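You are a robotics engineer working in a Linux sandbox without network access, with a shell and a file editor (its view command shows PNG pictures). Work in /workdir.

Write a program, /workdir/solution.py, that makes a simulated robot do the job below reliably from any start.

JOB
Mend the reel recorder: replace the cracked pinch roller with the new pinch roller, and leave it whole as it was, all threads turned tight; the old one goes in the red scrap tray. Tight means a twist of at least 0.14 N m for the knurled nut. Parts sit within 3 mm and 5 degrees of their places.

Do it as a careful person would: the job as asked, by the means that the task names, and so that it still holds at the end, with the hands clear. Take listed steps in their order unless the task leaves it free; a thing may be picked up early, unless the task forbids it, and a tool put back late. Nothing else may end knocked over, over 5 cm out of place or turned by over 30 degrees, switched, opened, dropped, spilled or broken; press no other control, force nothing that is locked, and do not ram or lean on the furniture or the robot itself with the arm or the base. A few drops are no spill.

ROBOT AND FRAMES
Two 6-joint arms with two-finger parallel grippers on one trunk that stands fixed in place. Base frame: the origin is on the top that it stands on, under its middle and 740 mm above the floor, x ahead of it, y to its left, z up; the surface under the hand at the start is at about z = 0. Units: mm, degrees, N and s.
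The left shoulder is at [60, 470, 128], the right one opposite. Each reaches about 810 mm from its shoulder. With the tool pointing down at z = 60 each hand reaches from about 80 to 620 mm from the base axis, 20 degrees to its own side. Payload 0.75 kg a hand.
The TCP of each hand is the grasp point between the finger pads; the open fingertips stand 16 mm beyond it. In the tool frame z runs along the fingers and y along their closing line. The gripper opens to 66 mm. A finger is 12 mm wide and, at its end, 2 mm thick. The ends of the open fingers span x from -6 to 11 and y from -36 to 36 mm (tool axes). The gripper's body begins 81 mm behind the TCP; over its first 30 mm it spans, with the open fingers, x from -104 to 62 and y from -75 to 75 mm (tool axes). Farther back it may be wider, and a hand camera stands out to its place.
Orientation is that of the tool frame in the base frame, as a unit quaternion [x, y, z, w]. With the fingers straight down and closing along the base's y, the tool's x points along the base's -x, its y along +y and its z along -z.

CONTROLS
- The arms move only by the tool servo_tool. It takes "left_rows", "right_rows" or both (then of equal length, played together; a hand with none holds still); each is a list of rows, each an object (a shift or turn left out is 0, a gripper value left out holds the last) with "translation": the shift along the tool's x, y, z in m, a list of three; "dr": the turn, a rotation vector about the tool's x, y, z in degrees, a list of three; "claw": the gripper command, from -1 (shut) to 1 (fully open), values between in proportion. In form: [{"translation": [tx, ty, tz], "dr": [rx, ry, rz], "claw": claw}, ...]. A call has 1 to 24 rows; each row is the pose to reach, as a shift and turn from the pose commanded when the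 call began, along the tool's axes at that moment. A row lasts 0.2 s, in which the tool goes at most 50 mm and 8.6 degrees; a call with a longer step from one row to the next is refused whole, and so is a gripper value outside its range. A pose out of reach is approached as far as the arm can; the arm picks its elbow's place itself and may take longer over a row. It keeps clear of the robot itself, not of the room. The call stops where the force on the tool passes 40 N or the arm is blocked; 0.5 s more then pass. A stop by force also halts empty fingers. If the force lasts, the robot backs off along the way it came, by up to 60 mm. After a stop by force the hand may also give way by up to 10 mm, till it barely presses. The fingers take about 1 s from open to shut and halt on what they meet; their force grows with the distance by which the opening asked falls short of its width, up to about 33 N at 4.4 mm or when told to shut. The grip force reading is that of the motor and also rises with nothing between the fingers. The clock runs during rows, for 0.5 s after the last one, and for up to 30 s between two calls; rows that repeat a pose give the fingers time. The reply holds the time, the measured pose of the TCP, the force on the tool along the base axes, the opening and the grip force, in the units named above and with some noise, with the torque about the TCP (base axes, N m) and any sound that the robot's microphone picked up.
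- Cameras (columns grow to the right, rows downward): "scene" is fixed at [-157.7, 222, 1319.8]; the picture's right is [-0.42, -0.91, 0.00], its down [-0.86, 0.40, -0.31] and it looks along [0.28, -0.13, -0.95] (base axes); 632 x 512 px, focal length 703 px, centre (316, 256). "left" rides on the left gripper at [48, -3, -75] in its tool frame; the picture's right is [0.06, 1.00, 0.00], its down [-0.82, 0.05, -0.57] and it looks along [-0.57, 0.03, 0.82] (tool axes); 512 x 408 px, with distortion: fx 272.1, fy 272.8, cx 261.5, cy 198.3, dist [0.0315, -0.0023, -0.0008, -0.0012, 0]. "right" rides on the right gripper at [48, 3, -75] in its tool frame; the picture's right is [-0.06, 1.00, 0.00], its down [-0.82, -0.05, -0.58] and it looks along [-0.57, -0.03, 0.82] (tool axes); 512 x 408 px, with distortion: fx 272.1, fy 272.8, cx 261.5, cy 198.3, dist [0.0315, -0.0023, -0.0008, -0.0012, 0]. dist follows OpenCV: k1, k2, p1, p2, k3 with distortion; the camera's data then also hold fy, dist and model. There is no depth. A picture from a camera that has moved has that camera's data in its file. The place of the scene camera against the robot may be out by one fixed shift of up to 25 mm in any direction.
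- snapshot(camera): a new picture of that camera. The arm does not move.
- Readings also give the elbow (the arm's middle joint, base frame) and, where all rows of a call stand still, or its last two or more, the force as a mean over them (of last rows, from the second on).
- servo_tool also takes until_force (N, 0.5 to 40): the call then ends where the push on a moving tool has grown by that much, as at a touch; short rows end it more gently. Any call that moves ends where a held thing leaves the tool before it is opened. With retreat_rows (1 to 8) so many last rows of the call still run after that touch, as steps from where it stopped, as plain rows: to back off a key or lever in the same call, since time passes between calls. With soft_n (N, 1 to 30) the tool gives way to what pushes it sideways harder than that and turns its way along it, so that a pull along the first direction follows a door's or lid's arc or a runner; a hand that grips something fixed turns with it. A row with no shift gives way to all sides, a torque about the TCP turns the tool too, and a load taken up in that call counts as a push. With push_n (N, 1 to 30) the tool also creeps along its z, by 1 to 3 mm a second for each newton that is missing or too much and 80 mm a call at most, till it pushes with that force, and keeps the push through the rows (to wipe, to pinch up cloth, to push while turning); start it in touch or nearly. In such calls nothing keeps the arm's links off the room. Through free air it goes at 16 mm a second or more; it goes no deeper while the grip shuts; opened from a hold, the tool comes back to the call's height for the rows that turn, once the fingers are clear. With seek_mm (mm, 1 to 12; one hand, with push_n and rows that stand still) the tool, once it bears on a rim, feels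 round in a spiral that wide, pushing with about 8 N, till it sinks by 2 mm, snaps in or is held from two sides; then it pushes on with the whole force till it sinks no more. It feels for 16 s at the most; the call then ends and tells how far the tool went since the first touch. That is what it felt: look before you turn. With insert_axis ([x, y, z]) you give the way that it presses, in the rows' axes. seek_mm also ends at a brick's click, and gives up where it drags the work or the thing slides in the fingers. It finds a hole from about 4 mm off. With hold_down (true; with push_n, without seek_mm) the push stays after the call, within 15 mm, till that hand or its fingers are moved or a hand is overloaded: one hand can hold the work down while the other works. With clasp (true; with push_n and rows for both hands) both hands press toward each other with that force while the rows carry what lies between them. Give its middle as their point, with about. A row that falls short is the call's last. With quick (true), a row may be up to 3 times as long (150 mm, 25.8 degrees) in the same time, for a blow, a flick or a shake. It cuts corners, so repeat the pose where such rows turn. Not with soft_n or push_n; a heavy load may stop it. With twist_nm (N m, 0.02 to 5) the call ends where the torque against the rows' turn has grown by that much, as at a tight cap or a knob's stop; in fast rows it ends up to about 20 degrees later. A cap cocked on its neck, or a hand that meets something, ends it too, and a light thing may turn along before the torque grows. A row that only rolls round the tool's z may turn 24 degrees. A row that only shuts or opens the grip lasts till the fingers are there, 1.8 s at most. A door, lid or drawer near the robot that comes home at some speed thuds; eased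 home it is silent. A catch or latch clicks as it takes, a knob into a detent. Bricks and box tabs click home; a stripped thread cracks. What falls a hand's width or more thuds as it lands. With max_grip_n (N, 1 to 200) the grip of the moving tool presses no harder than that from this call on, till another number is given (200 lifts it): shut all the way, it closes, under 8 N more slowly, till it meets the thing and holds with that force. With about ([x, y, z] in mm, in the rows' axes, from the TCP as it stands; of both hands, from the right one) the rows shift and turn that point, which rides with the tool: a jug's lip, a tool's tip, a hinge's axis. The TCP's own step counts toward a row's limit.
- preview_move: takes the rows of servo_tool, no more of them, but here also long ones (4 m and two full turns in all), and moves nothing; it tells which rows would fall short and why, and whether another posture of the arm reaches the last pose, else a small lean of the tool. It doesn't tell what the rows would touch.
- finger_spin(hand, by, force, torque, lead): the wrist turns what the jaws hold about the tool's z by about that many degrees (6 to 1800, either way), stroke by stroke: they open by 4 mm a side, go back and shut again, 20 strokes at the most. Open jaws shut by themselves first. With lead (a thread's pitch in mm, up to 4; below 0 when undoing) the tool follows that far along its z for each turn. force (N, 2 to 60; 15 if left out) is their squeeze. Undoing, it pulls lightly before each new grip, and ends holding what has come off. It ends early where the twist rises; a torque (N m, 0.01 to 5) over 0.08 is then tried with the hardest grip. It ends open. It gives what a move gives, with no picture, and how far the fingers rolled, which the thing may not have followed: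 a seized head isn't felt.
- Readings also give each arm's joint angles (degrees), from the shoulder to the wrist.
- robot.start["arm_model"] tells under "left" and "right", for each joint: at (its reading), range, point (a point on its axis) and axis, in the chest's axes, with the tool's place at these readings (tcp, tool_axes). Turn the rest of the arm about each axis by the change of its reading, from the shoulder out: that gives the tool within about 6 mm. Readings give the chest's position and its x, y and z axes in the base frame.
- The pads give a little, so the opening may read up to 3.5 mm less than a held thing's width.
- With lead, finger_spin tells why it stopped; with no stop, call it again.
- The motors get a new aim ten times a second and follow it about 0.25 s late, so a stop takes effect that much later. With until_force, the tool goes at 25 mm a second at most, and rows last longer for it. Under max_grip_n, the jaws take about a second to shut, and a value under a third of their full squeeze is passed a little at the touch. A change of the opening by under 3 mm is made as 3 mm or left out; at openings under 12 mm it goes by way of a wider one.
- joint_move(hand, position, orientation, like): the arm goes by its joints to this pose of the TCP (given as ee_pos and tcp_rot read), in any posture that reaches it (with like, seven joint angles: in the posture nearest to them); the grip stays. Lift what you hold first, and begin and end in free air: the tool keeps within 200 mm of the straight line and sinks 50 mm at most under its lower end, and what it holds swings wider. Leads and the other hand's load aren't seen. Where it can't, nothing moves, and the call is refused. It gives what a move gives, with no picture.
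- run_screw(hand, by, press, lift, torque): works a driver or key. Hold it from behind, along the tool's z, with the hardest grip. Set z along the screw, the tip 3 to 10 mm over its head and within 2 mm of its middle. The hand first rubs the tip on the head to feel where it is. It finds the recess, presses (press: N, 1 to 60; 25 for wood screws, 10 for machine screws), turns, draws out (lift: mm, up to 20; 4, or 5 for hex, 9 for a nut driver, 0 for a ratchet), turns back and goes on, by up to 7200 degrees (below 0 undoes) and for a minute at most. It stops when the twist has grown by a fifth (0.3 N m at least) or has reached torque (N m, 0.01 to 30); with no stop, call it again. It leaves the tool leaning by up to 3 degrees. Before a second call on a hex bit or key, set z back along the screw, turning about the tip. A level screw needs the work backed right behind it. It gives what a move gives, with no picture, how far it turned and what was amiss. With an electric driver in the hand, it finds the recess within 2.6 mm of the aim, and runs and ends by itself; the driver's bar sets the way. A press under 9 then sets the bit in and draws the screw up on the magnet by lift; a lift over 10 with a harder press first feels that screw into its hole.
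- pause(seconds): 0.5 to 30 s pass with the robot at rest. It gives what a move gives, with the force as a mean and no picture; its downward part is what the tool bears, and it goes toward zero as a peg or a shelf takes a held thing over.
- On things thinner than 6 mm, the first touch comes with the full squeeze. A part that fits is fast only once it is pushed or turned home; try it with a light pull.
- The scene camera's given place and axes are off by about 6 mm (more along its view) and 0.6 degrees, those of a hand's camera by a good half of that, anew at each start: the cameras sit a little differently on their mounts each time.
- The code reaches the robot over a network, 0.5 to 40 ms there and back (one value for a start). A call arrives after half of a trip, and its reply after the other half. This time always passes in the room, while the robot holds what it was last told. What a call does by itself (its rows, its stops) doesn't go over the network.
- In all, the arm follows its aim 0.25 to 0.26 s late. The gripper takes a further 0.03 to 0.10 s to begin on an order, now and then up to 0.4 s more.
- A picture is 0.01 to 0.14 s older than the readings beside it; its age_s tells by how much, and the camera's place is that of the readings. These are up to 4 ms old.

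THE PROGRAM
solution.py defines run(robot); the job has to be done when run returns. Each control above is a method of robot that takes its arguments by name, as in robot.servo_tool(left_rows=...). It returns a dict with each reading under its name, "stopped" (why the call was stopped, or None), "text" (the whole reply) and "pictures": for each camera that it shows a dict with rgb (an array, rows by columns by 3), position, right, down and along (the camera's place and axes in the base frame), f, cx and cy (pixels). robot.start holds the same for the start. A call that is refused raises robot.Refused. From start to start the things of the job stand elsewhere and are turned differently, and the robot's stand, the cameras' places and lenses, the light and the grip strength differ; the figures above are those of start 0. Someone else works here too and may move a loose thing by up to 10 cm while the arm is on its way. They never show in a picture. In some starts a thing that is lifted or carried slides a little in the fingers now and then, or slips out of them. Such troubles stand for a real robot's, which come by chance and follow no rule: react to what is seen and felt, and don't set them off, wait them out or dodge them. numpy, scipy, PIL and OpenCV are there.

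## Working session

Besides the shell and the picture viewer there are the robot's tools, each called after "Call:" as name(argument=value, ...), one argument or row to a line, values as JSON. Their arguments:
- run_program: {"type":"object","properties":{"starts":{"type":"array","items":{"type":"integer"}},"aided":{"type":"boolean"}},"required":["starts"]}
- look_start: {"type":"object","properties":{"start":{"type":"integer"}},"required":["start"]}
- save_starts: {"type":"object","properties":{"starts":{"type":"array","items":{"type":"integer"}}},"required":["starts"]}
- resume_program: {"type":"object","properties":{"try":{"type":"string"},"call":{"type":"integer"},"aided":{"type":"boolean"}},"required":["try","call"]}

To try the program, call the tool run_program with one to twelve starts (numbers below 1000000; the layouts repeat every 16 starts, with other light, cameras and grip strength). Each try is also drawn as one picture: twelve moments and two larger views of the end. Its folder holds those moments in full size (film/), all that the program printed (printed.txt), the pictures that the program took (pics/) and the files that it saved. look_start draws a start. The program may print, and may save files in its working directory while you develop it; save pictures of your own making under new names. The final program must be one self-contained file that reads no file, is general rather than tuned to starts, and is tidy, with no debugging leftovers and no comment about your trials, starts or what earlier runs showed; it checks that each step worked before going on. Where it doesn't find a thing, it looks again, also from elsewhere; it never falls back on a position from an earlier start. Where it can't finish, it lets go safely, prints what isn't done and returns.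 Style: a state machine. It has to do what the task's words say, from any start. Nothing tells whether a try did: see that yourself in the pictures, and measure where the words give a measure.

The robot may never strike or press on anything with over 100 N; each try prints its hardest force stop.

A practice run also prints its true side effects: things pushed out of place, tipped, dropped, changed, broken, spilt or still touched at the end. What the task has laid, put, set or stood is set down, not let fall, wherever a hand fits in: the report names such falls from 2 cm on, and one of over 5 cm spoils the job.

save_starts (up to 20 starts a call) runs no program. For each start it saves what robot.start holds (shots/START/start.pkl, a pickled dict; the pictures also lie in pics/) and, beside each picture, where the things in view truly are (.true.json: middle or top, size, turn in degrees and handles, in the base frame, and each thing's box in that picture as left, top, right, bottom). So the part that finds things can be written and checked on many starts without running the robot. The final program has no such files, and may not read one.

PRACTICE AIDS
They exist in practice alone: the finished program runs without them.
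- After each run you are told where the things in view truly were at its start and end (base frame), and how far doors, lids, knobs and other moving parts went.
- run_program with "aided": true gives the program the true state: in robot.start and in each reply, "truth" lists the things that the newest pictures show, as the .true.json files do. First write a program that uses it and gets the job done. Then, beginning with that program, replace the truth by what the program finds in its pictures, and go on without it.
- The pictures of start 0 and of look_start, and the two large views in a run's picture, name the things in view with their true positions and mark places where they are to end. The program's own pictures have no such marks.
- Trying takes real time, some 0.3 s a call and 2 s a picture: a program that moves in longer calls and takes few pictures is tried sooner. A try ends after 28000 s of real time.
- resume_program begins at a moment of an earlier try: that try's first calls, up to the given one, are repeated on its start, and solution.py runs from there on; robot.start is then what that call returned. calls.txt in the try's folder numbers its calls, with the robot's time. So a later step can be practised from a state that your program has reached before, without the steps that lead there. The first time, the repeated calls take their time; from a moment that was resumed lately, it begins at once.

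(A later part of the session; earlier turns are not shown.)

```bash
cd /workdir/dev; ls; wc -l src/*.py; cat src/00_head.py src/10_geometry.py src/20_shapes.py
```

```text
A.pkl
A2.pkl
A3.pkl
ba.py
ba.txt
ba2.py
ba3.py
build.sh
common.py
crop.py
e1.py
e10.py
e11.py
e12.py
e13.py
e14.py
e15.py
e16.py
e2.py
e3.py
e4.py
e5.py
e6.py
e7.py
e8.py
e9.py
ed.py
fing.py
geo.py
hooks.py
hooks_old.py
kin.py
kinlib.py
lib0.py
lk.py
m1.py
mont.py
offl.py
src
src_025
src_old
summ.py
t_cover.py
t_cover2.py
t_disc.py
t_hand.py
t_lag.py
t_nut.py
t_nut2.py
t_plate.py
t_reach.py
t_rec.py
t_rim.py
t_roll.py
t_scene.py
t_stiff.py
x1.py
x2.py
   10 src/00_head.py
  126 src/10_geometry.py
   75 src/20_shapes.py
  193 src/30_vision.py
  265 src/35_parts.py
  338 src/40_arm.py
   90 src/50_bench.py
  272 src/60_hands.py
  199 src/70_job.py
 1568 total
"""Mends the reel recorder: replaces its cracked pinch roller and puts everything back as it was.

A state machine takes off the head cover, the knurled nut and the dust washer, puts the cracked roller in the
scrap tray, and builds the recorder up again round the new roller. The arms' readings are too rough for this,
so each hand camera keeps measuring the hand against an edge model of the recorder. Units: mm, degrees, N.
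"""

from collections import Counter
from enum import Enum

import cv2
import numpy as np
from scipy.ndimage import map_coordinates
from scipy.spatial.transform import Rotation


class Trouble(Exception):
    """A step cannot be completed."""


# ---------------------------------------------------------------- geometry

def turn(vector):
    """Rotation matrix of a rotation vector given in degrees."""
    return cv2.Rodrigues(np.radians(np.asarray(vector, float)))[0]


def turn_of(matrix):
    """Rotation vector, in degrees, of a rotation matrix."""
    return Rotation.from_matrix(matrix).as_rotvec(degrees=True)


def frame(place=(0, 0, 0), axes=np.eye(3)):
    pose = np.eye(4)
    pose[:3, :3], pose[:3, 3] = axes, place
    return pose


def carry(pose, points):
    """Points of the frame `pose`, expressed in its parent frame."""
    return np.asarray(points, float) @ pose[:3, :3].T + pose[:3, 3]


def inverse(pose):
    return frame(-pose[:3, :3].T @ pose[:3, 3], pose[:3, :3].T)


def nudged(pose, step):
    """The pose shifted by step[:3] and turned about its own origin by step[3:], in the parent's axes."""
    return frame(pose[:3, 3] + step[:3], turn(step[3:]) @ pose[:3, :3])


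def step_between(start, end):
    return np.r_[end[:3, 3] - start[:3, 3], turn_of(end[:3, :3] @ start[:3, :3].T)]


def hand_down(place, heading):
    """Tool pose with the fingers straight down and the hand camera facing `heading`."""
    return frame(place, turn([0, 0, heading]) @ np.diag([-1.0, 1.0, -1.0]))


def tips_at(place, heading):
    return hand_down(np.add(place, (0, 0, FINGERTIP)), heading)


def raised(pose, rise):
    return nudged(pose, np.array([0, 0, rise, 0, 0, 0]))


def upright(place, yaw=0.0):
    return frame(place, turn([0, 0, yaw]))


def yaw_of(pose):
    return np.degrees(np.arctan2(pose[1, 0], pose[0, 0]))


def lean_of(pose):
    return np.degrees(np.arccos(min(abs(pose[2, 2]), 1.0)))


def wrapped(angle, period=360):
    return (angle + period / 2) % period - period / 2


def apart(a, b):
    """Distance between two places, seen from above."""
    return np.hypot(a[0] - b[0], a[1] - b[1])


def jacobian(function, x, step=1e-3):
    here = function(x)
    return np.stack([(function(x + step * unit) - here) / step for unit in np.eye(len(x))], -1)


def unit(vectors):
    return vectors / np.maximum(np.linalg.norm(vectors, axis=-1, keepdims=True), 1e-9)


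# An outline is an array (n, 3, 3): for each sample its point, the edge's direction there,
# and a direction that leads to the edge's brighter side.

def segment(start, end, brighter, count):
    start, end = np.asarray(start, float), np.asarray(end, float)
    points = start + np.linspace(0.05, 0.95, count)[:, None] * (end - start)
    return np.stack(np.broadcast_arrays(points, unit(end - start), np.asarray(brighter, float)), 1)


def rectangle(x0, x1, y0, y1, z, outward, spacing):
    nx, ny = max(3, int((x1 - x0) / spacing)), max(3, int((y1 - y0) / spacing))
    return np.concatenate([segment((x0, y0, z), (x1, y0, z), (0, -outward, 0), nx),
                           segment((x0, y1, z), (x1, y1, z), (0, outward, 0), nx),
                           segment((x0, y0, z), (x0, y1, z), (-outward, 0, 0), ny),
                           segment((x1, y0, z), (x1, y1, z), (outward, 0, 0), ny)])


def circle(centre, radius, outward, count):
    angle = np.arange(count) * 2 * np.pi / count
    radial = np.stack([np.cos(angle), np.sin(angle), 0 * angle], 1)
    return np.stack([np.asarray(centre) + radius * radial, np.cross([0, 0, 1], radial), outward * radial], 1)


def carry_outline(pose, outline):
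    moved = outline @ pose[:3, :3].T
    moved[:, 0] += pose[:3, 3]
    return moved


def cylinder(x, y, radius, foot, top):
    """Points whose hull is an upright cylinder."""
    return np.concatenate([circle((x, y, z), radius, 1, 20)[:, 0] for z in (foot, top)])


def box(x0, x1, y0, y1, z0, z1):
    return np.array([(x, y, z) for x in (x0, x1) for y in (y0, y1) for z in (z0, z1)], float)


# ---------------------------------------------------------------- shapes of the things
# All work is planned in the recorder's frame: origin on the table under its middle,
# x along its front edge to the right, y from its front edge to its back, z up.

BOARD_TOP = 12.0
DECK_TOP = 66.0
POST = np.array([23.95, -45.9])
POST_TOP = 104.0
ROLLER_SEAT, WASHER_SEAT, NUT_SEAT = 74.0, 87.0, 95.6
THREAD_START = 101.7
PITCH = 1.0
COVER_SEAT = np.array([0.0, -42.95, DECK_TOP])
TRAY_FLOOR, TRAY_RIM = 16.0, 32.0
PLATE_TOP = 70.3
FINGERTIP = 16.0
FULL_OPENING = 66.0

REELS = ((-63.9, 36.95, 100.0), (63.9, 36.95, 20.0))
REEL_TOP = 78.4
DECK_EDGES = np.concatenate([rectangle(-122, 122, -92.05, 92.05, DECK_TOP, -1, 4),
                             rectangle(-112.3, -70.5, -76.4, -43.1, DECK_TOP, -1, 3.5)])
PLATE_EDGES = np.concatenate([rectangle(-55.2, 55.2, -62.05, -23.85, z, 1, 2.5) for z in (PLATE_TOP, DECK_TOP)])
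REEL_EDGES = np.concatenate(
    [circle((x, y, REEL_TOP), 52.0, -1, 60) for x, y, _ in REELS]
    + [circle((x + 30.95 * np.cos(angle), y + 30.95 * np.sin(angle), REEL_TOP), 14.75, 1, 24)
       for x, y, first in REELS for angle in np.radians(first + np.array([0, 120, 240]))])
REEL_BODIES = [cylinder(x, y, 54, DECK_TOP, REEL_TOP) for x, y, _ in REELS]
PLATE_BODIES = [box(-49, -14, -44, -28, 70, 83), cylinder(24, -30, 3.5, 70, 90)]
COVER_STRIPE = rectangle(-50.05, 50.05, -4.1, 4.1, 47.5, -1, 3)
COVER_BODY = box(-59.5, 59.5, -23.5, 23.5, 0, 48)

# Blocks are rounded rectangles seen from above: (x, y, half length, half width, rounding, top).
BOARD_BLOCK = (0, 18, 300, 125, 0, BOARD_TOP)
RECORDER_BLOCKS = ([(0, 0, 128, 98, 0, DECK_TOP), (0, -43, 55.2, 19.1, 0, PLATE_TOP), (-31.5, -36, 17.5, 8, 0, 83),
                    (24, -30, 0, 0, 3, 90), (*POST, 0, 0, 3, POST_TOP)]
                   + [(x, y, 0, 0, radius, top) for x, y, _ in REELS for radius, top in ((52, REEL_TOP), (9, 87))])
TRAY_BLOCKS = [(0, 0, 50, 40, 0, TRAY_FLOOR), (48, 0, 2, 40, 0, TRAY_RIM), (-48, 0, 2, 40, 0, TRAY_RIM),
               (0, 38, 50, 2, 0, TRAY_RIM), (0, -38, 50, 2, 0, TRAY_RIM)]

# Silhouette lines of a finger in tool axes, with y counted outward from its pad.
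FINGER_BACK = np.array([(8.08, 2.13, 16.0), (14.07, 15.19, -14.0)])
FINGER_END = np.array([(5.5, 0.03, 17.6), (-1.0, 0.03, 15.9)])
FINGER_FRONT = np.array([(-2.8, 0.23, 14.0), (-12.95, 3.06, -14.0)])


def finger_edges(opening):
    edges = []
    for side in (-1, 1):
        for line, brighter, count in ((FINGER_BACK, (0, 0, 1), 18), (FINGER_END, (0, -side, 0), 6),
                                      (FINGER_FRONT, (0, -side, 0), 18)):
            start, end = (line + [0, opening / 2, 0]) * [1, side, 1]
            edges.append(segment(start, end, brighter, count))
    return np.concatenate(edges)


def finger_bodies(opening):
    """Convex pieces, in tool axes, that hide what lies behind the fingers."""
    blade = np.array([(8.1, 0, 16.3), (8.1, 2.1, 16.3), (-2.1, 0, 16.3), (19, 26, -39), (19, 5, -39),
                      (-27, 7, -53), (-27, 50, -53)])
    carriage = box(-27, 24, 14, 90, -60, -38.5)
    return [(piece + [0, opening / 2, 0]) * [1, side, 1] for side in (-1, 1) for piece in (blade, carriage)]


def hand_points(opening):
    """Points, in tool axes, that cover the underside of the hand."""
    finger = [(x, opening / 2 + y, FINGERTIP - rise) for rise in range(0, 55, 6)
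              for x in np.linspace(-2 - 0.36 * rise, 8 + 0.22 * rise, 3) for y in (0, 2 + 0.44 * rise)]
    finger += [(x, opening / 2 + y, -39) for x in (-27, -10, 7, 24) for y in (14, 28, 42)]
    body = [(x, y, -81) for x in np.linspace(-104, 62, 12) for y in np.linspace(0, 75, 6)]
    camera = [(x, y, -60) for x in (40, 58, 76) for y in (0, 12, 24)]
    half = np.array(finger + body + camera)
    return np.concatenate([half, half * [1, -1, 1]])
```

```bash
cd /workdir/dev; cat src/30_vision.py src/35_parts.py
```

```text
# ---------------------------------------------------------------- pictures

class View:
    """One picture, its lens, and the pose of its camera."""

    def __init__(self, picture):
        self.rgb = cv2.GaussianBlur(np.asarray(picture["rgb"], np.float32), (0, 0), 0.7)
        self.grey = self.rgb.mean(2)
        self.focal = np.array([picture["f"], picture.get("fy", picture["f"])])
        self.centre = np.array([picture["cx"], picture["cy"]])
        self.lens = np.asarray(picture.get("dist", np.zeros(5)), float)
        axes = np.array([picture["right"], picture["down"], picture["along"]]).T
        self.reported = frame(picture["position"], Rotation.from_matrix(axes).as_matrix())
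        self.pose = self.reported
        self.fingers = self.blind = np.zeros(self.grey.shape, bool)

    def pixels(self, points, pose=None):
        """Where points fall in the picture; those behind the camera fall far outside it."""
        local = carry(inverse(self.pose if pose is None else pose), points)
        depth = np.maximum(local[..., 2], 1.0)
        x, y = local[..., 0] / depth, local[..., 1] / depth
        r2 = np.minimum(x * x + y * y, 3.0)
        k1, k2, p1, p2, k3 = self.lens
        radial = 1 + r2 * (k1 + r2 * (k2 + r2 * k3))
        bent = np.stack([x * radial + 2 * p1 * x * y + p2 * (r2 + 2 * x * x),
                         y * radial + 2 * p2 * x * y + p1 * (r2 + 2 * y * y)], -1)
        return bent * self.focal + self.centre

    def shadow(self, bodies, margin=3, pose=None):
        """Mask of the pixels that convex bodies cover."""
        mask = np.zeros(self.grey.shape, np.uint8)
        for body in bodies:
            corners = np.clip(self.pixels(body, pose), -5000, 5000).astype(np.int32)
            cv2.fillConvexPoly(mask, cv2.convexHull(corners), 1)
        return cv2.dilate(mask, np.ones((2 * margin + 1,) * 2, np.uint8)) > 0

    def shows(self, pixels, mask=None):
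        height, width = self.grey.shape
        inside = np.all((pixels > 3) & (pixels < [width - 4, height - 4]), -1)
        spots = np.where(inside[..., None], pixels, 0).astype(int)
        return inside & ~(self.blind if mask is None else mask)[spots[..., 1], spots[..., 0]]

    def trace(self, outline, pose=None):
        """Pixels of an outline's samples, and unit normals there toward the brighter side."""
        points, along, brighter = outline[:, 0], outline[:, 1], outline[:, 2]
        pixels = self.pixels(points, pose)
        normals = unit(self.pixels(points + 0.1 * along, pose) - pixels) @ [[0, 1], [-1, 0]]
        side = np.sign(np.sum(normals * (self.pixels(points + 0.1 * brighter, pose) - pixels), 1))
        return pixels, normals * side[:, None]

    def colours(self, pixels):
        where = [pixels[..., 1], pixels[..., 0]]
        return np.stack([map_coordinates(self.rgb[..., k], where, order=1, mode="nearest") for k in range(3)], -1)

    def nearest_edges(self, pixels, normals, reach, signed):
        """Offsets along the normals to the clearest edges within reach, and which of them are real."""
        offsets = np.arange(-reach - 1, reach + 1.01, 0.5)
        line = pixels[:, None] + offsets[:, None] * normals[:, None]
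        sideways = (normals @ [[0, 1], [-1, 0]])[:, None]
        profile = sum(self.colours(line + k * sideways) for k in (-1.2, 0, 1.2)) / 3
        slope = profile[:, 2:] - profile[:, :-2]
        slope = np.where(np.reshape(signed, (-1, 1)), slope.mean(-1), np.sqrt(np.mean(slope ** 2, -1)))
        offsets, level = offsets[1:-1], profile[:, 1:-1].mean(-1) + 15
        before, here, after = slope[:, :-2], slope[:, 1:-1], slope[:, 2:]
        peaks = (here >= before) & (here > after) & (here > 0.035 * level[:, 1:-1])
        merit = peaks * np.sqrt(np.abs(here)) * np.exp(-0.5 * (offsets[1:-1] / reach) ** 2)
        rows, best = np.arange(len(pixels)), merit.argmax(1)
        a, b, c = before[rows, best], here[rows, best], after[rows, best]
        return offsets[best + 1] + 0.25 * (a - c) / np.minimum(a - 2 * b + c, -1e-6), peaks[rows, best]

    def from_above(self, centre, half, z, scale):
        """The plane at height z redrawn as a map, rows along y, with a mask of what the picture shows of it."""
        xs = centre[0] + np.arange(-half[0], half[0], 1 / scale)
        ys = centre[1] + np.arange(-half[1], half[1], 1 / scale)
        grid = np.stack(np.broadcast_arrays(xs[None], ys[:, None], z), -1)
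        pixels = self.pixels(grid).astype(np.float32)
        return cv2.remap(self.rgb, pixels[..., 0], pixels[..., 1], cv2.INTER_LINEAR), self.shows(pixels), grid


class Fit:
    """Parameters adjusted, against a Gaussian prior, until a traced outline lies on the picture's edges."""

    def __init__(self, view, trace, visible, prior, spread, reaches, signed=True, start=None):
        weight = np.linalg.inv(spread if np.ndim(spread) == 2 else np.diag(np.square(spread)))
        self.x = np.array(prior if start is None else start, float)
        for reach in reaches:
            pixels, normals = trace(self.x)
            seen = visible(self.x, pixels)
            offsets, real = view.nearest_edges(pixels, normals, reach, signed)
            real &= seen
            slopes = np.einsum("nk,nkp->np", normals, jacobian(lambda x: trace(x)[0], self.x))
            step = np.zeros(len(self.x))
            for scale in np.geomspace(max(reach / 2, 0.6), max(reach / 6, 0.35), 6):
                trust = real / (1 + ((offsets - slopes @ step) / scale) ** 2) ** 1.5 / max(0.6, scale) ** 2
                information = weight + slopes.T @ (slopes * trust[:, None])
                step = np.linalg.solve(information, slopes.T @ (trust * offsets) + weight @ (prior - self.x))
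            self.x = self.x + step
        self.covariance = np.linalg.inv(information)
        self.seen, self.pixels = seen, trace(self.x)[0]
        self.matched = real & (np.abs(offsets - slopes @ step) < 0.7)
        self.count = int(self.matched.sum())
        self.share = self.count / max(seen.sum(), 1)


def search_outline(view, outline, centre, half, z, yaws, scale=0.5):
    """Best places (score, x, y, yaw) of a roughly flat outline near the plane at height z."""
    extent = np.abs(outline[:, 0, :2]).max() * 1.3
    colours, shown, grid = view.from_above(centre, np.add(half, extent), z, scale)
    level = np.log(cv2.GaussianBlur(colours.mean(2), (0, 0), 0.7) + 15)
    slope = np.stack(np.gradient(level)[::-1], -1)
    shown = cv2.erode(shown.astype(np.uint8), np.ones((3, 3), np.uint8))
    slope *= (shown / (np.linalg.norm(slope, axis=-1) + 0.04))[..., None]
    slope = cv2.GaussianBlur(slope.astype(np.float32), (0, 0), 1.2)
    eye, middle = view.pose[:3, 3], int(extent * scale)
    found = []
    for yaw in yaws:
        turned = carry_outline(upright((*centre, 0), yaw), outline)
        flat = eye + (turned[:, 0] - eye) * (z - eye[2]) / (turned[:, 0, 2:] - eye[2])
        spots = np.clip(np.rint((flat[:, :2] - centre) * scale).astype(int) + middle, 0, 2 * middle)
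        stencil = np.zeros((2 * middle + 1, 2 * middle + 1, 2), np.float32)
        np.add.at(stencil, (spots[:, 1], spots[:, 0]), turned[:, 2, :2])
        score = cv2.matchTemplate(slope, stencil, cv2.TM_CCORR)
        row, column = np.unravel_index(score.argmax(), score.shape)
        found.append((score.max() / len(outline), *grid[row + middle, column + middle, :2], yaw))
    return sorted(found, reverse=True)


def search_rings(view, radii, centre, half, z, count, scale=1.5):
    """Best middles (x, y) of concentric circular edges, of any contrast, in the plane at height z."""
    colours, shown, grid = view.from_above(centre, (half, half), z, scale)
    down, right = np.gradient(cv2.GaussianBlur(np.log(colours + 25), (0, 0), 0.8), axis=(0, 1))
    doubled = np.mean((right + 1j * down) ** 2, -1)
    doubled *= shown / (np.abs(doubled) + 0.012 ** 2)
    span = np.arange(-int(max(radii) * scale) - 3, int(max(radii) * scale) + 4)
    offsets = span[None] + 1j * span[:, None]
    rings = [np.exp(-0.5 * ((np.abs(offsets) - radius * scale) / 0.7) ** 2) for radius in radii]
    stencil = sum(ring / ring.sum() for ring in rings) * np.exp(2j * np.angle(offsets)) / len(rings)
    score = cv2.filter2D(doubled.real, -1, stencil.real) + cv2.filter2D(doubled.imag, -1, stencil.imag)
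    peaks = (score == cv2.dilate(score, np.ones((9, 9)))) & (score > 0.25)
    return grid[peaks][np.argsort(-score[peaks])[:count], :2]


class Recorder:
    """What the recorder looks like in its present state."""

    def __init__(self):
        self.covered = True
        self.stack_top = 107.0

    def outline(self):
        own = carry_outline(frame(COVER_SEAT), COVER_STRIPE) if self.covered else PLATE_EDGES
        return np.concatenate([own, DECK_EDGES, REEL_EDGES])

    def unhidden(self, view, pose, pixels):
        edges = self.outline()
        heights = edges[:, 0, 2]
        if self.covered:
            tall = [COVER_BODY + COVER_SEAT]
        else:
            tall = PLATE_BODIES + [cylinder(*POST, 13, 72, self.stack_top), cylinder(*POST, 4, 70, POST_TOP)]
        shown = (view.shows(pixels)
                 & (view.shows(pixels, view.shadow(tall, 2, pose)) | (heights > POST_TOP))
                 & (view.shows(pixels, view.shadow(REEL_BODIES, 1, pose)) | (heights >= REEL_TOP)))
        if not self.covered:
            # The dark head plate stands out by its foot on the near sides and by its top on the far ones.
            plate = slice(len(PLATE_EDGES))
            near = np.sum(edges[plate, 2] * (pose[:3, 3] - edges[plate, 0]), 1) > 0
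            shown[plate] &= near == (heights[plate] == DECK_TOP)
        return shown

    def fit_camera(self, view, spread, reaches, start=None):
        """Fits the step from view.pose to the camera's true pose."""
        edges = self.outline()
        return Fit(view, lambda x: view.trace(edges, nudged(view.pose, x)),
                   lambda x, pixels: self.unhidden(view, nudged(view.pose, x), pixels),
                   np.zeros(6), spread, reaches, signed=edges[:, 0, 2] != REEL_TOP, start=start)

    def search(self, view, centre, half, yaws, tries=3):
        """Poses, in the frame of view.pose, where the recorder may stand; the likeliest first."""
        found = search_outline(view, self.outline(), np.asarray(centre, float), half, DECK_TOP, yaws)
        return [upright((x, y, 0), yaw) for _, x, y, yaw in found[:tries]]

    def find_from_afar(self, view, lean=0.5):
        """The recorder's rough pose in the base frame, or None; the camera's axes are good to `lean` degrees."""
        best = None
        for place in self.search(view, (330, 0), (280, 380), range(0, 360, 3)):
            view.pose = inverse(place) @ view.reported
            fit = self.fit_camera(view, [20, 20, 20, lean, lean, 2], (10, 7, 5, 4, 3, 2) if lean > 1 else (5, 4, 3, 2))
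            if fit.share > 0.35 and (best is None or fit.count > best[0]):
                best = fit.count, view.reported @ inverse(nudged(view.pose, fit.x))
        return None if best is None else upright((*best[1][:2, 3], 0), yaw_of(best[1]))


# ---------------------------------------------------------------- the loose things

LYING = [3, 3, 0.4, 0.3, 0.3, 4]
ON_POST = [0.3, 0.3, 2.5, 0.3, 0.3, 1]


class Part:
    """A piece of the recorder. Its pose has the origin in the middle of its foot."""

    def __init__(self, name, width, height, grip_level, squeeze, seat, entry_level):
        self.name, self.width, self.height = name, width, height
        self.grip_level, self.squeeze, self.seat = grip_level, squeeze, np.array(seat)
        self.entry_level, self.clear_level = entry_level, max(entry_level, POST_TOP) + 14
        self.pose = frame(seat)
        self.mounted, self.known = True, True
        self.holder, self.held = None, None

    @property
    def place(self):
        return (self.holder.tool() @ self.held if self.holder else self.pose)[:3, 3]

    @property
    def seated(self):
        return self.known and self.mounted and not self.holder and abs(self.place[2] - self.seat[2]) < 1.8

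    @property
    def over_seat(self):
        """Where the fingertips are when they hold the part clear over its seat."""
        return np.array([*self.seat[:2], self.clear_level + self.grip_level])

    @property
    def overlap(self):
        """How far the fingertips reach down past the top of the held part."""
        return FINGERTIP - carry(self.held, (0, 0, self.height))[2]

    def grasp(self, heading, rise=0.0):
        return tips_at(self.pose[:3, 3] + [0, 0, self.grip_level + rise], heading)

    def hand_for(self, place, heading):
        """The tool pose that holds the part upright with its foot at a place."""
        hand = inverse(self.held)
        return upright(place, heading + 180 - yaw_of(hand)) @ hand

    def take_into(self, arm):
        """Notes the part as held; the pads centre and square it along their closing line."""
        in_hand = inverse(arm.tool()) @ self.pose
        up, across = unit(in_hand[:3, 2] * (1, 0, 1)), (0, np.copysign(1, in_hand[1, 1]), 0)
        self.held = frame(in_hand[:3, 3] * (1, 0, 1), np.column_stack([np.cross(across, up), across, up]))
        self.holder, arm.part = arm, self

    def leave_hand(self):
        self.settle_at(self.holder.tool() @ self.held)
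        self.holder.part = self.holder = None

    def fills(self, opening):
        return self.width - 6 < opening < self.width + 1.5

    def facing(self, eye):
        """Which of its edges can be seen from a point in its own frame: the top ones and the near foot."""
        points, outward = self.edges[:, 0], self.edges[:, 2]
        return (points[:, 2] > self.height / 2) | (np.sum(outward * unit(eye - points), 1) > 0.05)

    def fit(self, view, pose, spread, reaches, hidden=()):
        """Fits the part's edges near a pose; the result has .pose and tells by .good and .sure if it is there."""
        mask = view.fingers | view.shadow(hidden, 2)

        def trace(x):
            return view.trace(carry_outline(nudged(pose, x), self.edges))

        def visible(x, pixels):
            return view.shows(pixels, mask) & self.facing(carry(inverse(nudged(pose, x)), view.pose[:3, 3]))

        fit = Fit(view, trace, visible, np.zeros(6), spread, reaches, signed=False)
        fit.pose = nudged(pose, fit.x)
        fit.good = fit.count >= 30 and fit.share >= 0.42 and self.has_its_colours(view, fit.pose, mask)
        fit.sure = fit.good and fit.count >= 45 and fit.share >= 0.68
        return fit

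    def colour_at(self, view, pose, points, mask):
        """The median colour of the part at some of its points, or None where they are hidden."""
        pixels = view.pixels(carry(pose, points))
        shown = view.shows(pixels, mask)
        return np.median(view.colours(pixels[shown]), 0) + 4 if shown.sum() >= 4 else None

    def fit_in_hand(self, view):
        """Fits the held part, which the pads keep centred and square along their closing line."""
        axes = np.kron(np.eye(2), view.tool[:3, :3])
        spread = axes @ np.diag(np.square([1.5, 0.3, 2.5, 0.3, 3.0, 0.3])) @ axes.T
        pose = view.tool @ self.held
        fit = self.fit(view, pose, spread, (3, 2, 2), self.hidden_at(pose))
        if fit.sure and np.linalg.norm(fit.x[:3]) < 2:
            return fit
        others = [self.fit(view, raised(pose, -drop), spread, (7, 5, 3, 2, 2), self.hidden_at(pose))
                  for drop in np.arange(-3, self.overlap, 2)]
        fit = max([fit] + others, key=lambda other: (other.good, other.count - 5 * (other is not fit)))
        if np.linalg.norm(fit.pose[:3, 3] - pose[:3, 3]) > 2:
            fit = self.fit(view, fit.pose, spread, (3, 2, 2), self.hidden_at(fit.pose))
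        return fit

    def hidden_at(self, pose):
        return []

    def find(self, view, bench, centre, reach):
        """Looks for the part where it should be, then within `reach` mm of `centre`; keeps what it finds."""
        fits = self.fits_at_home(view)
        if not self.mounted:
            fits.append(self.fit(view, self.pose, LYING, (5, 3, 2)))
        fits = [fit for fit in fits if (fit.good if self.known else fit.sure)]
        if not any(fit.sure or self.mounted for fit in fits):
            for level in bench.levels(self):
                poses = [pose for pose in self.candidates(view, centre, reach, level)
                         if abs(bench.surface(pose[:2, 3], self) - level) < 3]
                fits += [fit for fit in (self.fit(view, pose, LYING, (4, 3, 2)) for pose in poses) if fit.sure]
        fits = [fit for fit in fits if not bench.taken(fit.pose[:3, 3], self)]
        if fits:
            self.settle_at(max(fits, key=lambda fit: fit.share * min(fit.count, 80)).pose)
        self.known = bool(fits)
        return self.known


class Disc(Part):
    """A round part with a bore, which sits on the post."""

    # Shifts and turns of the hand that free the part where it catches on its way down.
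    WIGGLE = [(1.5, 0, 6), (1, 1, 12), (0, 0, 18), (-1, -1, 12), (0, -1.5, 6), (0, 0, 0),
              (0, 1.5, -6), (-1, 1, -12), (0, 0, -18), (1, -1, -12), (-1.5, 0, -6), (0, 0, 0)]

    def __init__(self, name, radius, inner, height, grip_level, squeeze, seat, boss=0.0):
        super().__init__(name, 2 * radius, height, grip_level, squeeze, (*POST, seat), POST_TOP)
        self.radii = (radius, inner)
        self.edges = np.concatenate([circle((0, 0, height), radius, 1, 48), circle((0, 0, height), inner, 1, 32),
                                     circle((0, 0, boss), radius, 1, 48)])
        self.body = cylinder(0, 0, radius + 0.5, 0, height)
        self.foot = np.vstack([circle((0, 0, 0), radius, 1, 8)[:, 0], np.zeros(3)])
        self.block = (0, 0, 0, 0, radius, height)

    def usual_heading(self, arm):
        """The fingers close along the deck's front edge, as the capstan stands close behind the post."""
        return 90

    def hidden_at(self, pose):
        top = pose[2, 3] + self.height
        return [cylinder(*POST, 3.2, top, POST_TOP)] if apart(pose[:3, 3], POST) < 3 and top < POST_TOP else []

    def fits_at_home(self, view):
        if apart(self.pose[:3, 3], POST) > 25:
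            return []
        levels = [self.pose[2, 3]] if self.mounted and self.known else np.arange(self.seat[2], POST_TOP + 1, 3.5)
        poses = [frame((*POST, level)) for level in levels]
        return [self.fit(view, pose, ON_POST, (4, 3, 2), self.hidden_at(pose)) for pose in poses]

    def candidates(self, view, centre, reach, level):
        middles = search_rings(view, self.radii, centre, reach, level + self.height, 6)
        return [frame((x, y, level)) for x, y in middles]

    def settle_at(self, pose):
        self.mounted = apart(pose[:3, 3], POST) < 2 and self.seat[2] - 3 < pose[2, 3] < POST_TOP + 1
        self.pose = frame((*POST, pose[2, 3])) if self.mounted else frame(pose[:3, 3])

    def has_its_colours(self, view, pose, mask):
        hub, rim = (self.colour_at(view, pose, circle((0, 0, self.height), radius, 1, 24)[:, 0], mask)
                    for radius in (4.8, 8.3))
        return hub is not None and rim is not None and self.looks_like(hub, rim)

    def looks_like(self, hub, rim):
        """Nut and washer are of one pale colour all over."""
        return warmth(rim) < 0.25 and abs(warmth(hub) - warmth(rim)) < 0.06


def warmth(colour):
    return (colour[0] - colour[2]) / (colour[0] + colour[2])


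class NewRoller(Disc):
    def looks_like(self, hub, rim):
        """Black rubber round a brass hub."""
        return warmth(hub) > 0.3 and warmth(rim) < 0.22 and rim[0] < 0.65 * hub[0]


class CrackedRoller(Disc):
    def looks_like(self, hub, rim):
        """Brown rubber round a brass hub."""
        return warmth(hub) > 0.3 and warmth(rim) >= 0.22 and rim[0] > 0.3 * hub[0]


class Cover(Part):
    """The black head cover, with a light stripe along its top."""

    WIGGLE = [(1.5, 0, 0), (1.5, 1.5, 0.8), (0, 1.5, 0.8), (-1.5, 1.5, 0), (-1.5, 0, -0.8), (-1.5, -1.5, -0.8),
              (0, -1.5, 0), (1.5, -1.5, 0), (0, 0, 0)]

    def __init__(self):
        super().__init__("head cover", 45.0, 47.0, 17.0, 200, COVER_SEAT, 72.7)
        self.edges = np.concatenate([rectangle(-50.1, 50.1, -4.1, 4.1, 47.45, 1, 2.5)]
                                    + [segment((-56, 22.1 * k, 45.4), (56, 22.1 * k, 45.4), (0, k, 0), 38) for k in (-1, 1)]
                                    + [segment((57.8 * k, -20, 45.9), (57.8 * k, 20, 45.9), (k, 0, 0), 14) for k in (-1, 1)])
        self.body = COVER_BODY
        self.foot = np.array([(x, y, 0) for x in np.linspace(-58.5, 58.5, 9) for y in np.linspace(-22.5, 22.5, 4)])
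        self.block = (0, 0, 58.5, 22.5, 0, 47)

    def usual_heading(self, arm):
        return 90 + 90 * arm.sign

    def fits_at_home(self, view):
        if apart(self.pose[:3, 3], self.seat) > 30:
            return []
        rises = (0,) if self.mounted and self.known else (0, 6)
        return [self.fit(view, frame(self.seat + [0, 0, rise]), [1.5, 1.5, 2, 1, 1, 1], (7, 5, 3, 2)) for rise in rises]

    def candidates(self, view, centre, reach, level):
        stripe = carry_outline(frame((0, 0, level)), COVER_STRIPE)
        yaws = yaw_of(self.pose) + np.arange(-88, 90, 4)
        found = search_outline(view, stripe, np.asarray(centre), (reach, reach), level + self.height, yaws, 0.7)
        return [upright((x, y, level), yaw) for _, x, y, yaw in found[:3]]

    def settle_at(self, pose):
        self.mounted = apart(pose[:3, 3], self.seat) < 5 and pose[2, 3] < self.seat[2] + 10
        self.pose = upright(pose[:3, 3], yaw_of(pose))

    def has_its_colours(self, view, pose, mask):
        along = np.linspace(-45, 45, 16)
        stripe, top = (self.colour_at(view, pose, [(x, y, self.height) for x in along for y in across], mask)
                       for across in ((0,), (-8, 8)))
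        return stripe is not None and top is not None and stripe.mean() > 1.15 * top.mean()


class Tray:
    """The red scrap tray."""

    name = "red scrap tray"

    def __init__(self, hint):
        self.pose, self.known = frame(hint), False

    @property
    def middle(self):
        return np.array([*self.pose[:2, 3], TRAY_FLOOR])

    def holds(self, part):
        return bool(np.all(np.abs(carry(inverse(self.pose), part.place) - (0, 0, TRAY_FLOOR)) < (42, 32, 6)))

    def find(self, view, bench, centre, reach):
        """Lays its rectangle over as much red, and as little else, as the picture allows."""
        scale, size = 0.5, 67
        colours, shown, grid = view.from_above(centre, (reach + size,) * 2, TRAY_RIM - 2, scale)
        red, green, blue = np.moveaxis(colours, -1, 0)
        is_red = (red - green > 0.25 * red + 8) & (green - blue < 0.22 * (red - green))
        shown &= np.any(np.abs(grid[..., :2]) > (128, 98), -1)
        evidence = (np.where(is_red, 1.0, -0.7) * shown).astype(np.float32)
        reluctance = 0.02 * np.linalg.norm(grid[..., :2] - self.pose[:2, 3], axis=-1)
        span = np.arange(-size, size + 1, 1 / scale)
        offsets = np.stack(np.broadcast_arrays(span[None], span[:, None], 0.0), -1)
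        found = []
        for change in range(-90, 90, 5):
            yaw = yaw_of(self.pose) + change
            stencil = np.all(np.abs(offsets @ turn([0, 0, yaw]))[..., :2] < (50.5, 40.5), -1).astype(np.float32)
            score = cv2.filter2D(evidence, -1, stencil, borderType=cv2.BORDER_CONSTANT) - reluctance
            found.append(((score.max() - 0.2 * abs(change)) / stencil.sum(), *grid.reshape(-1, 3)[score.argmax(), :2], yaw))
        self.score, x, y, yaw = max(found)
        self.known = self.score > 0.35
        if self.known:
            self.pose = upright((x, y, 0), yaw)
        return self.known
```

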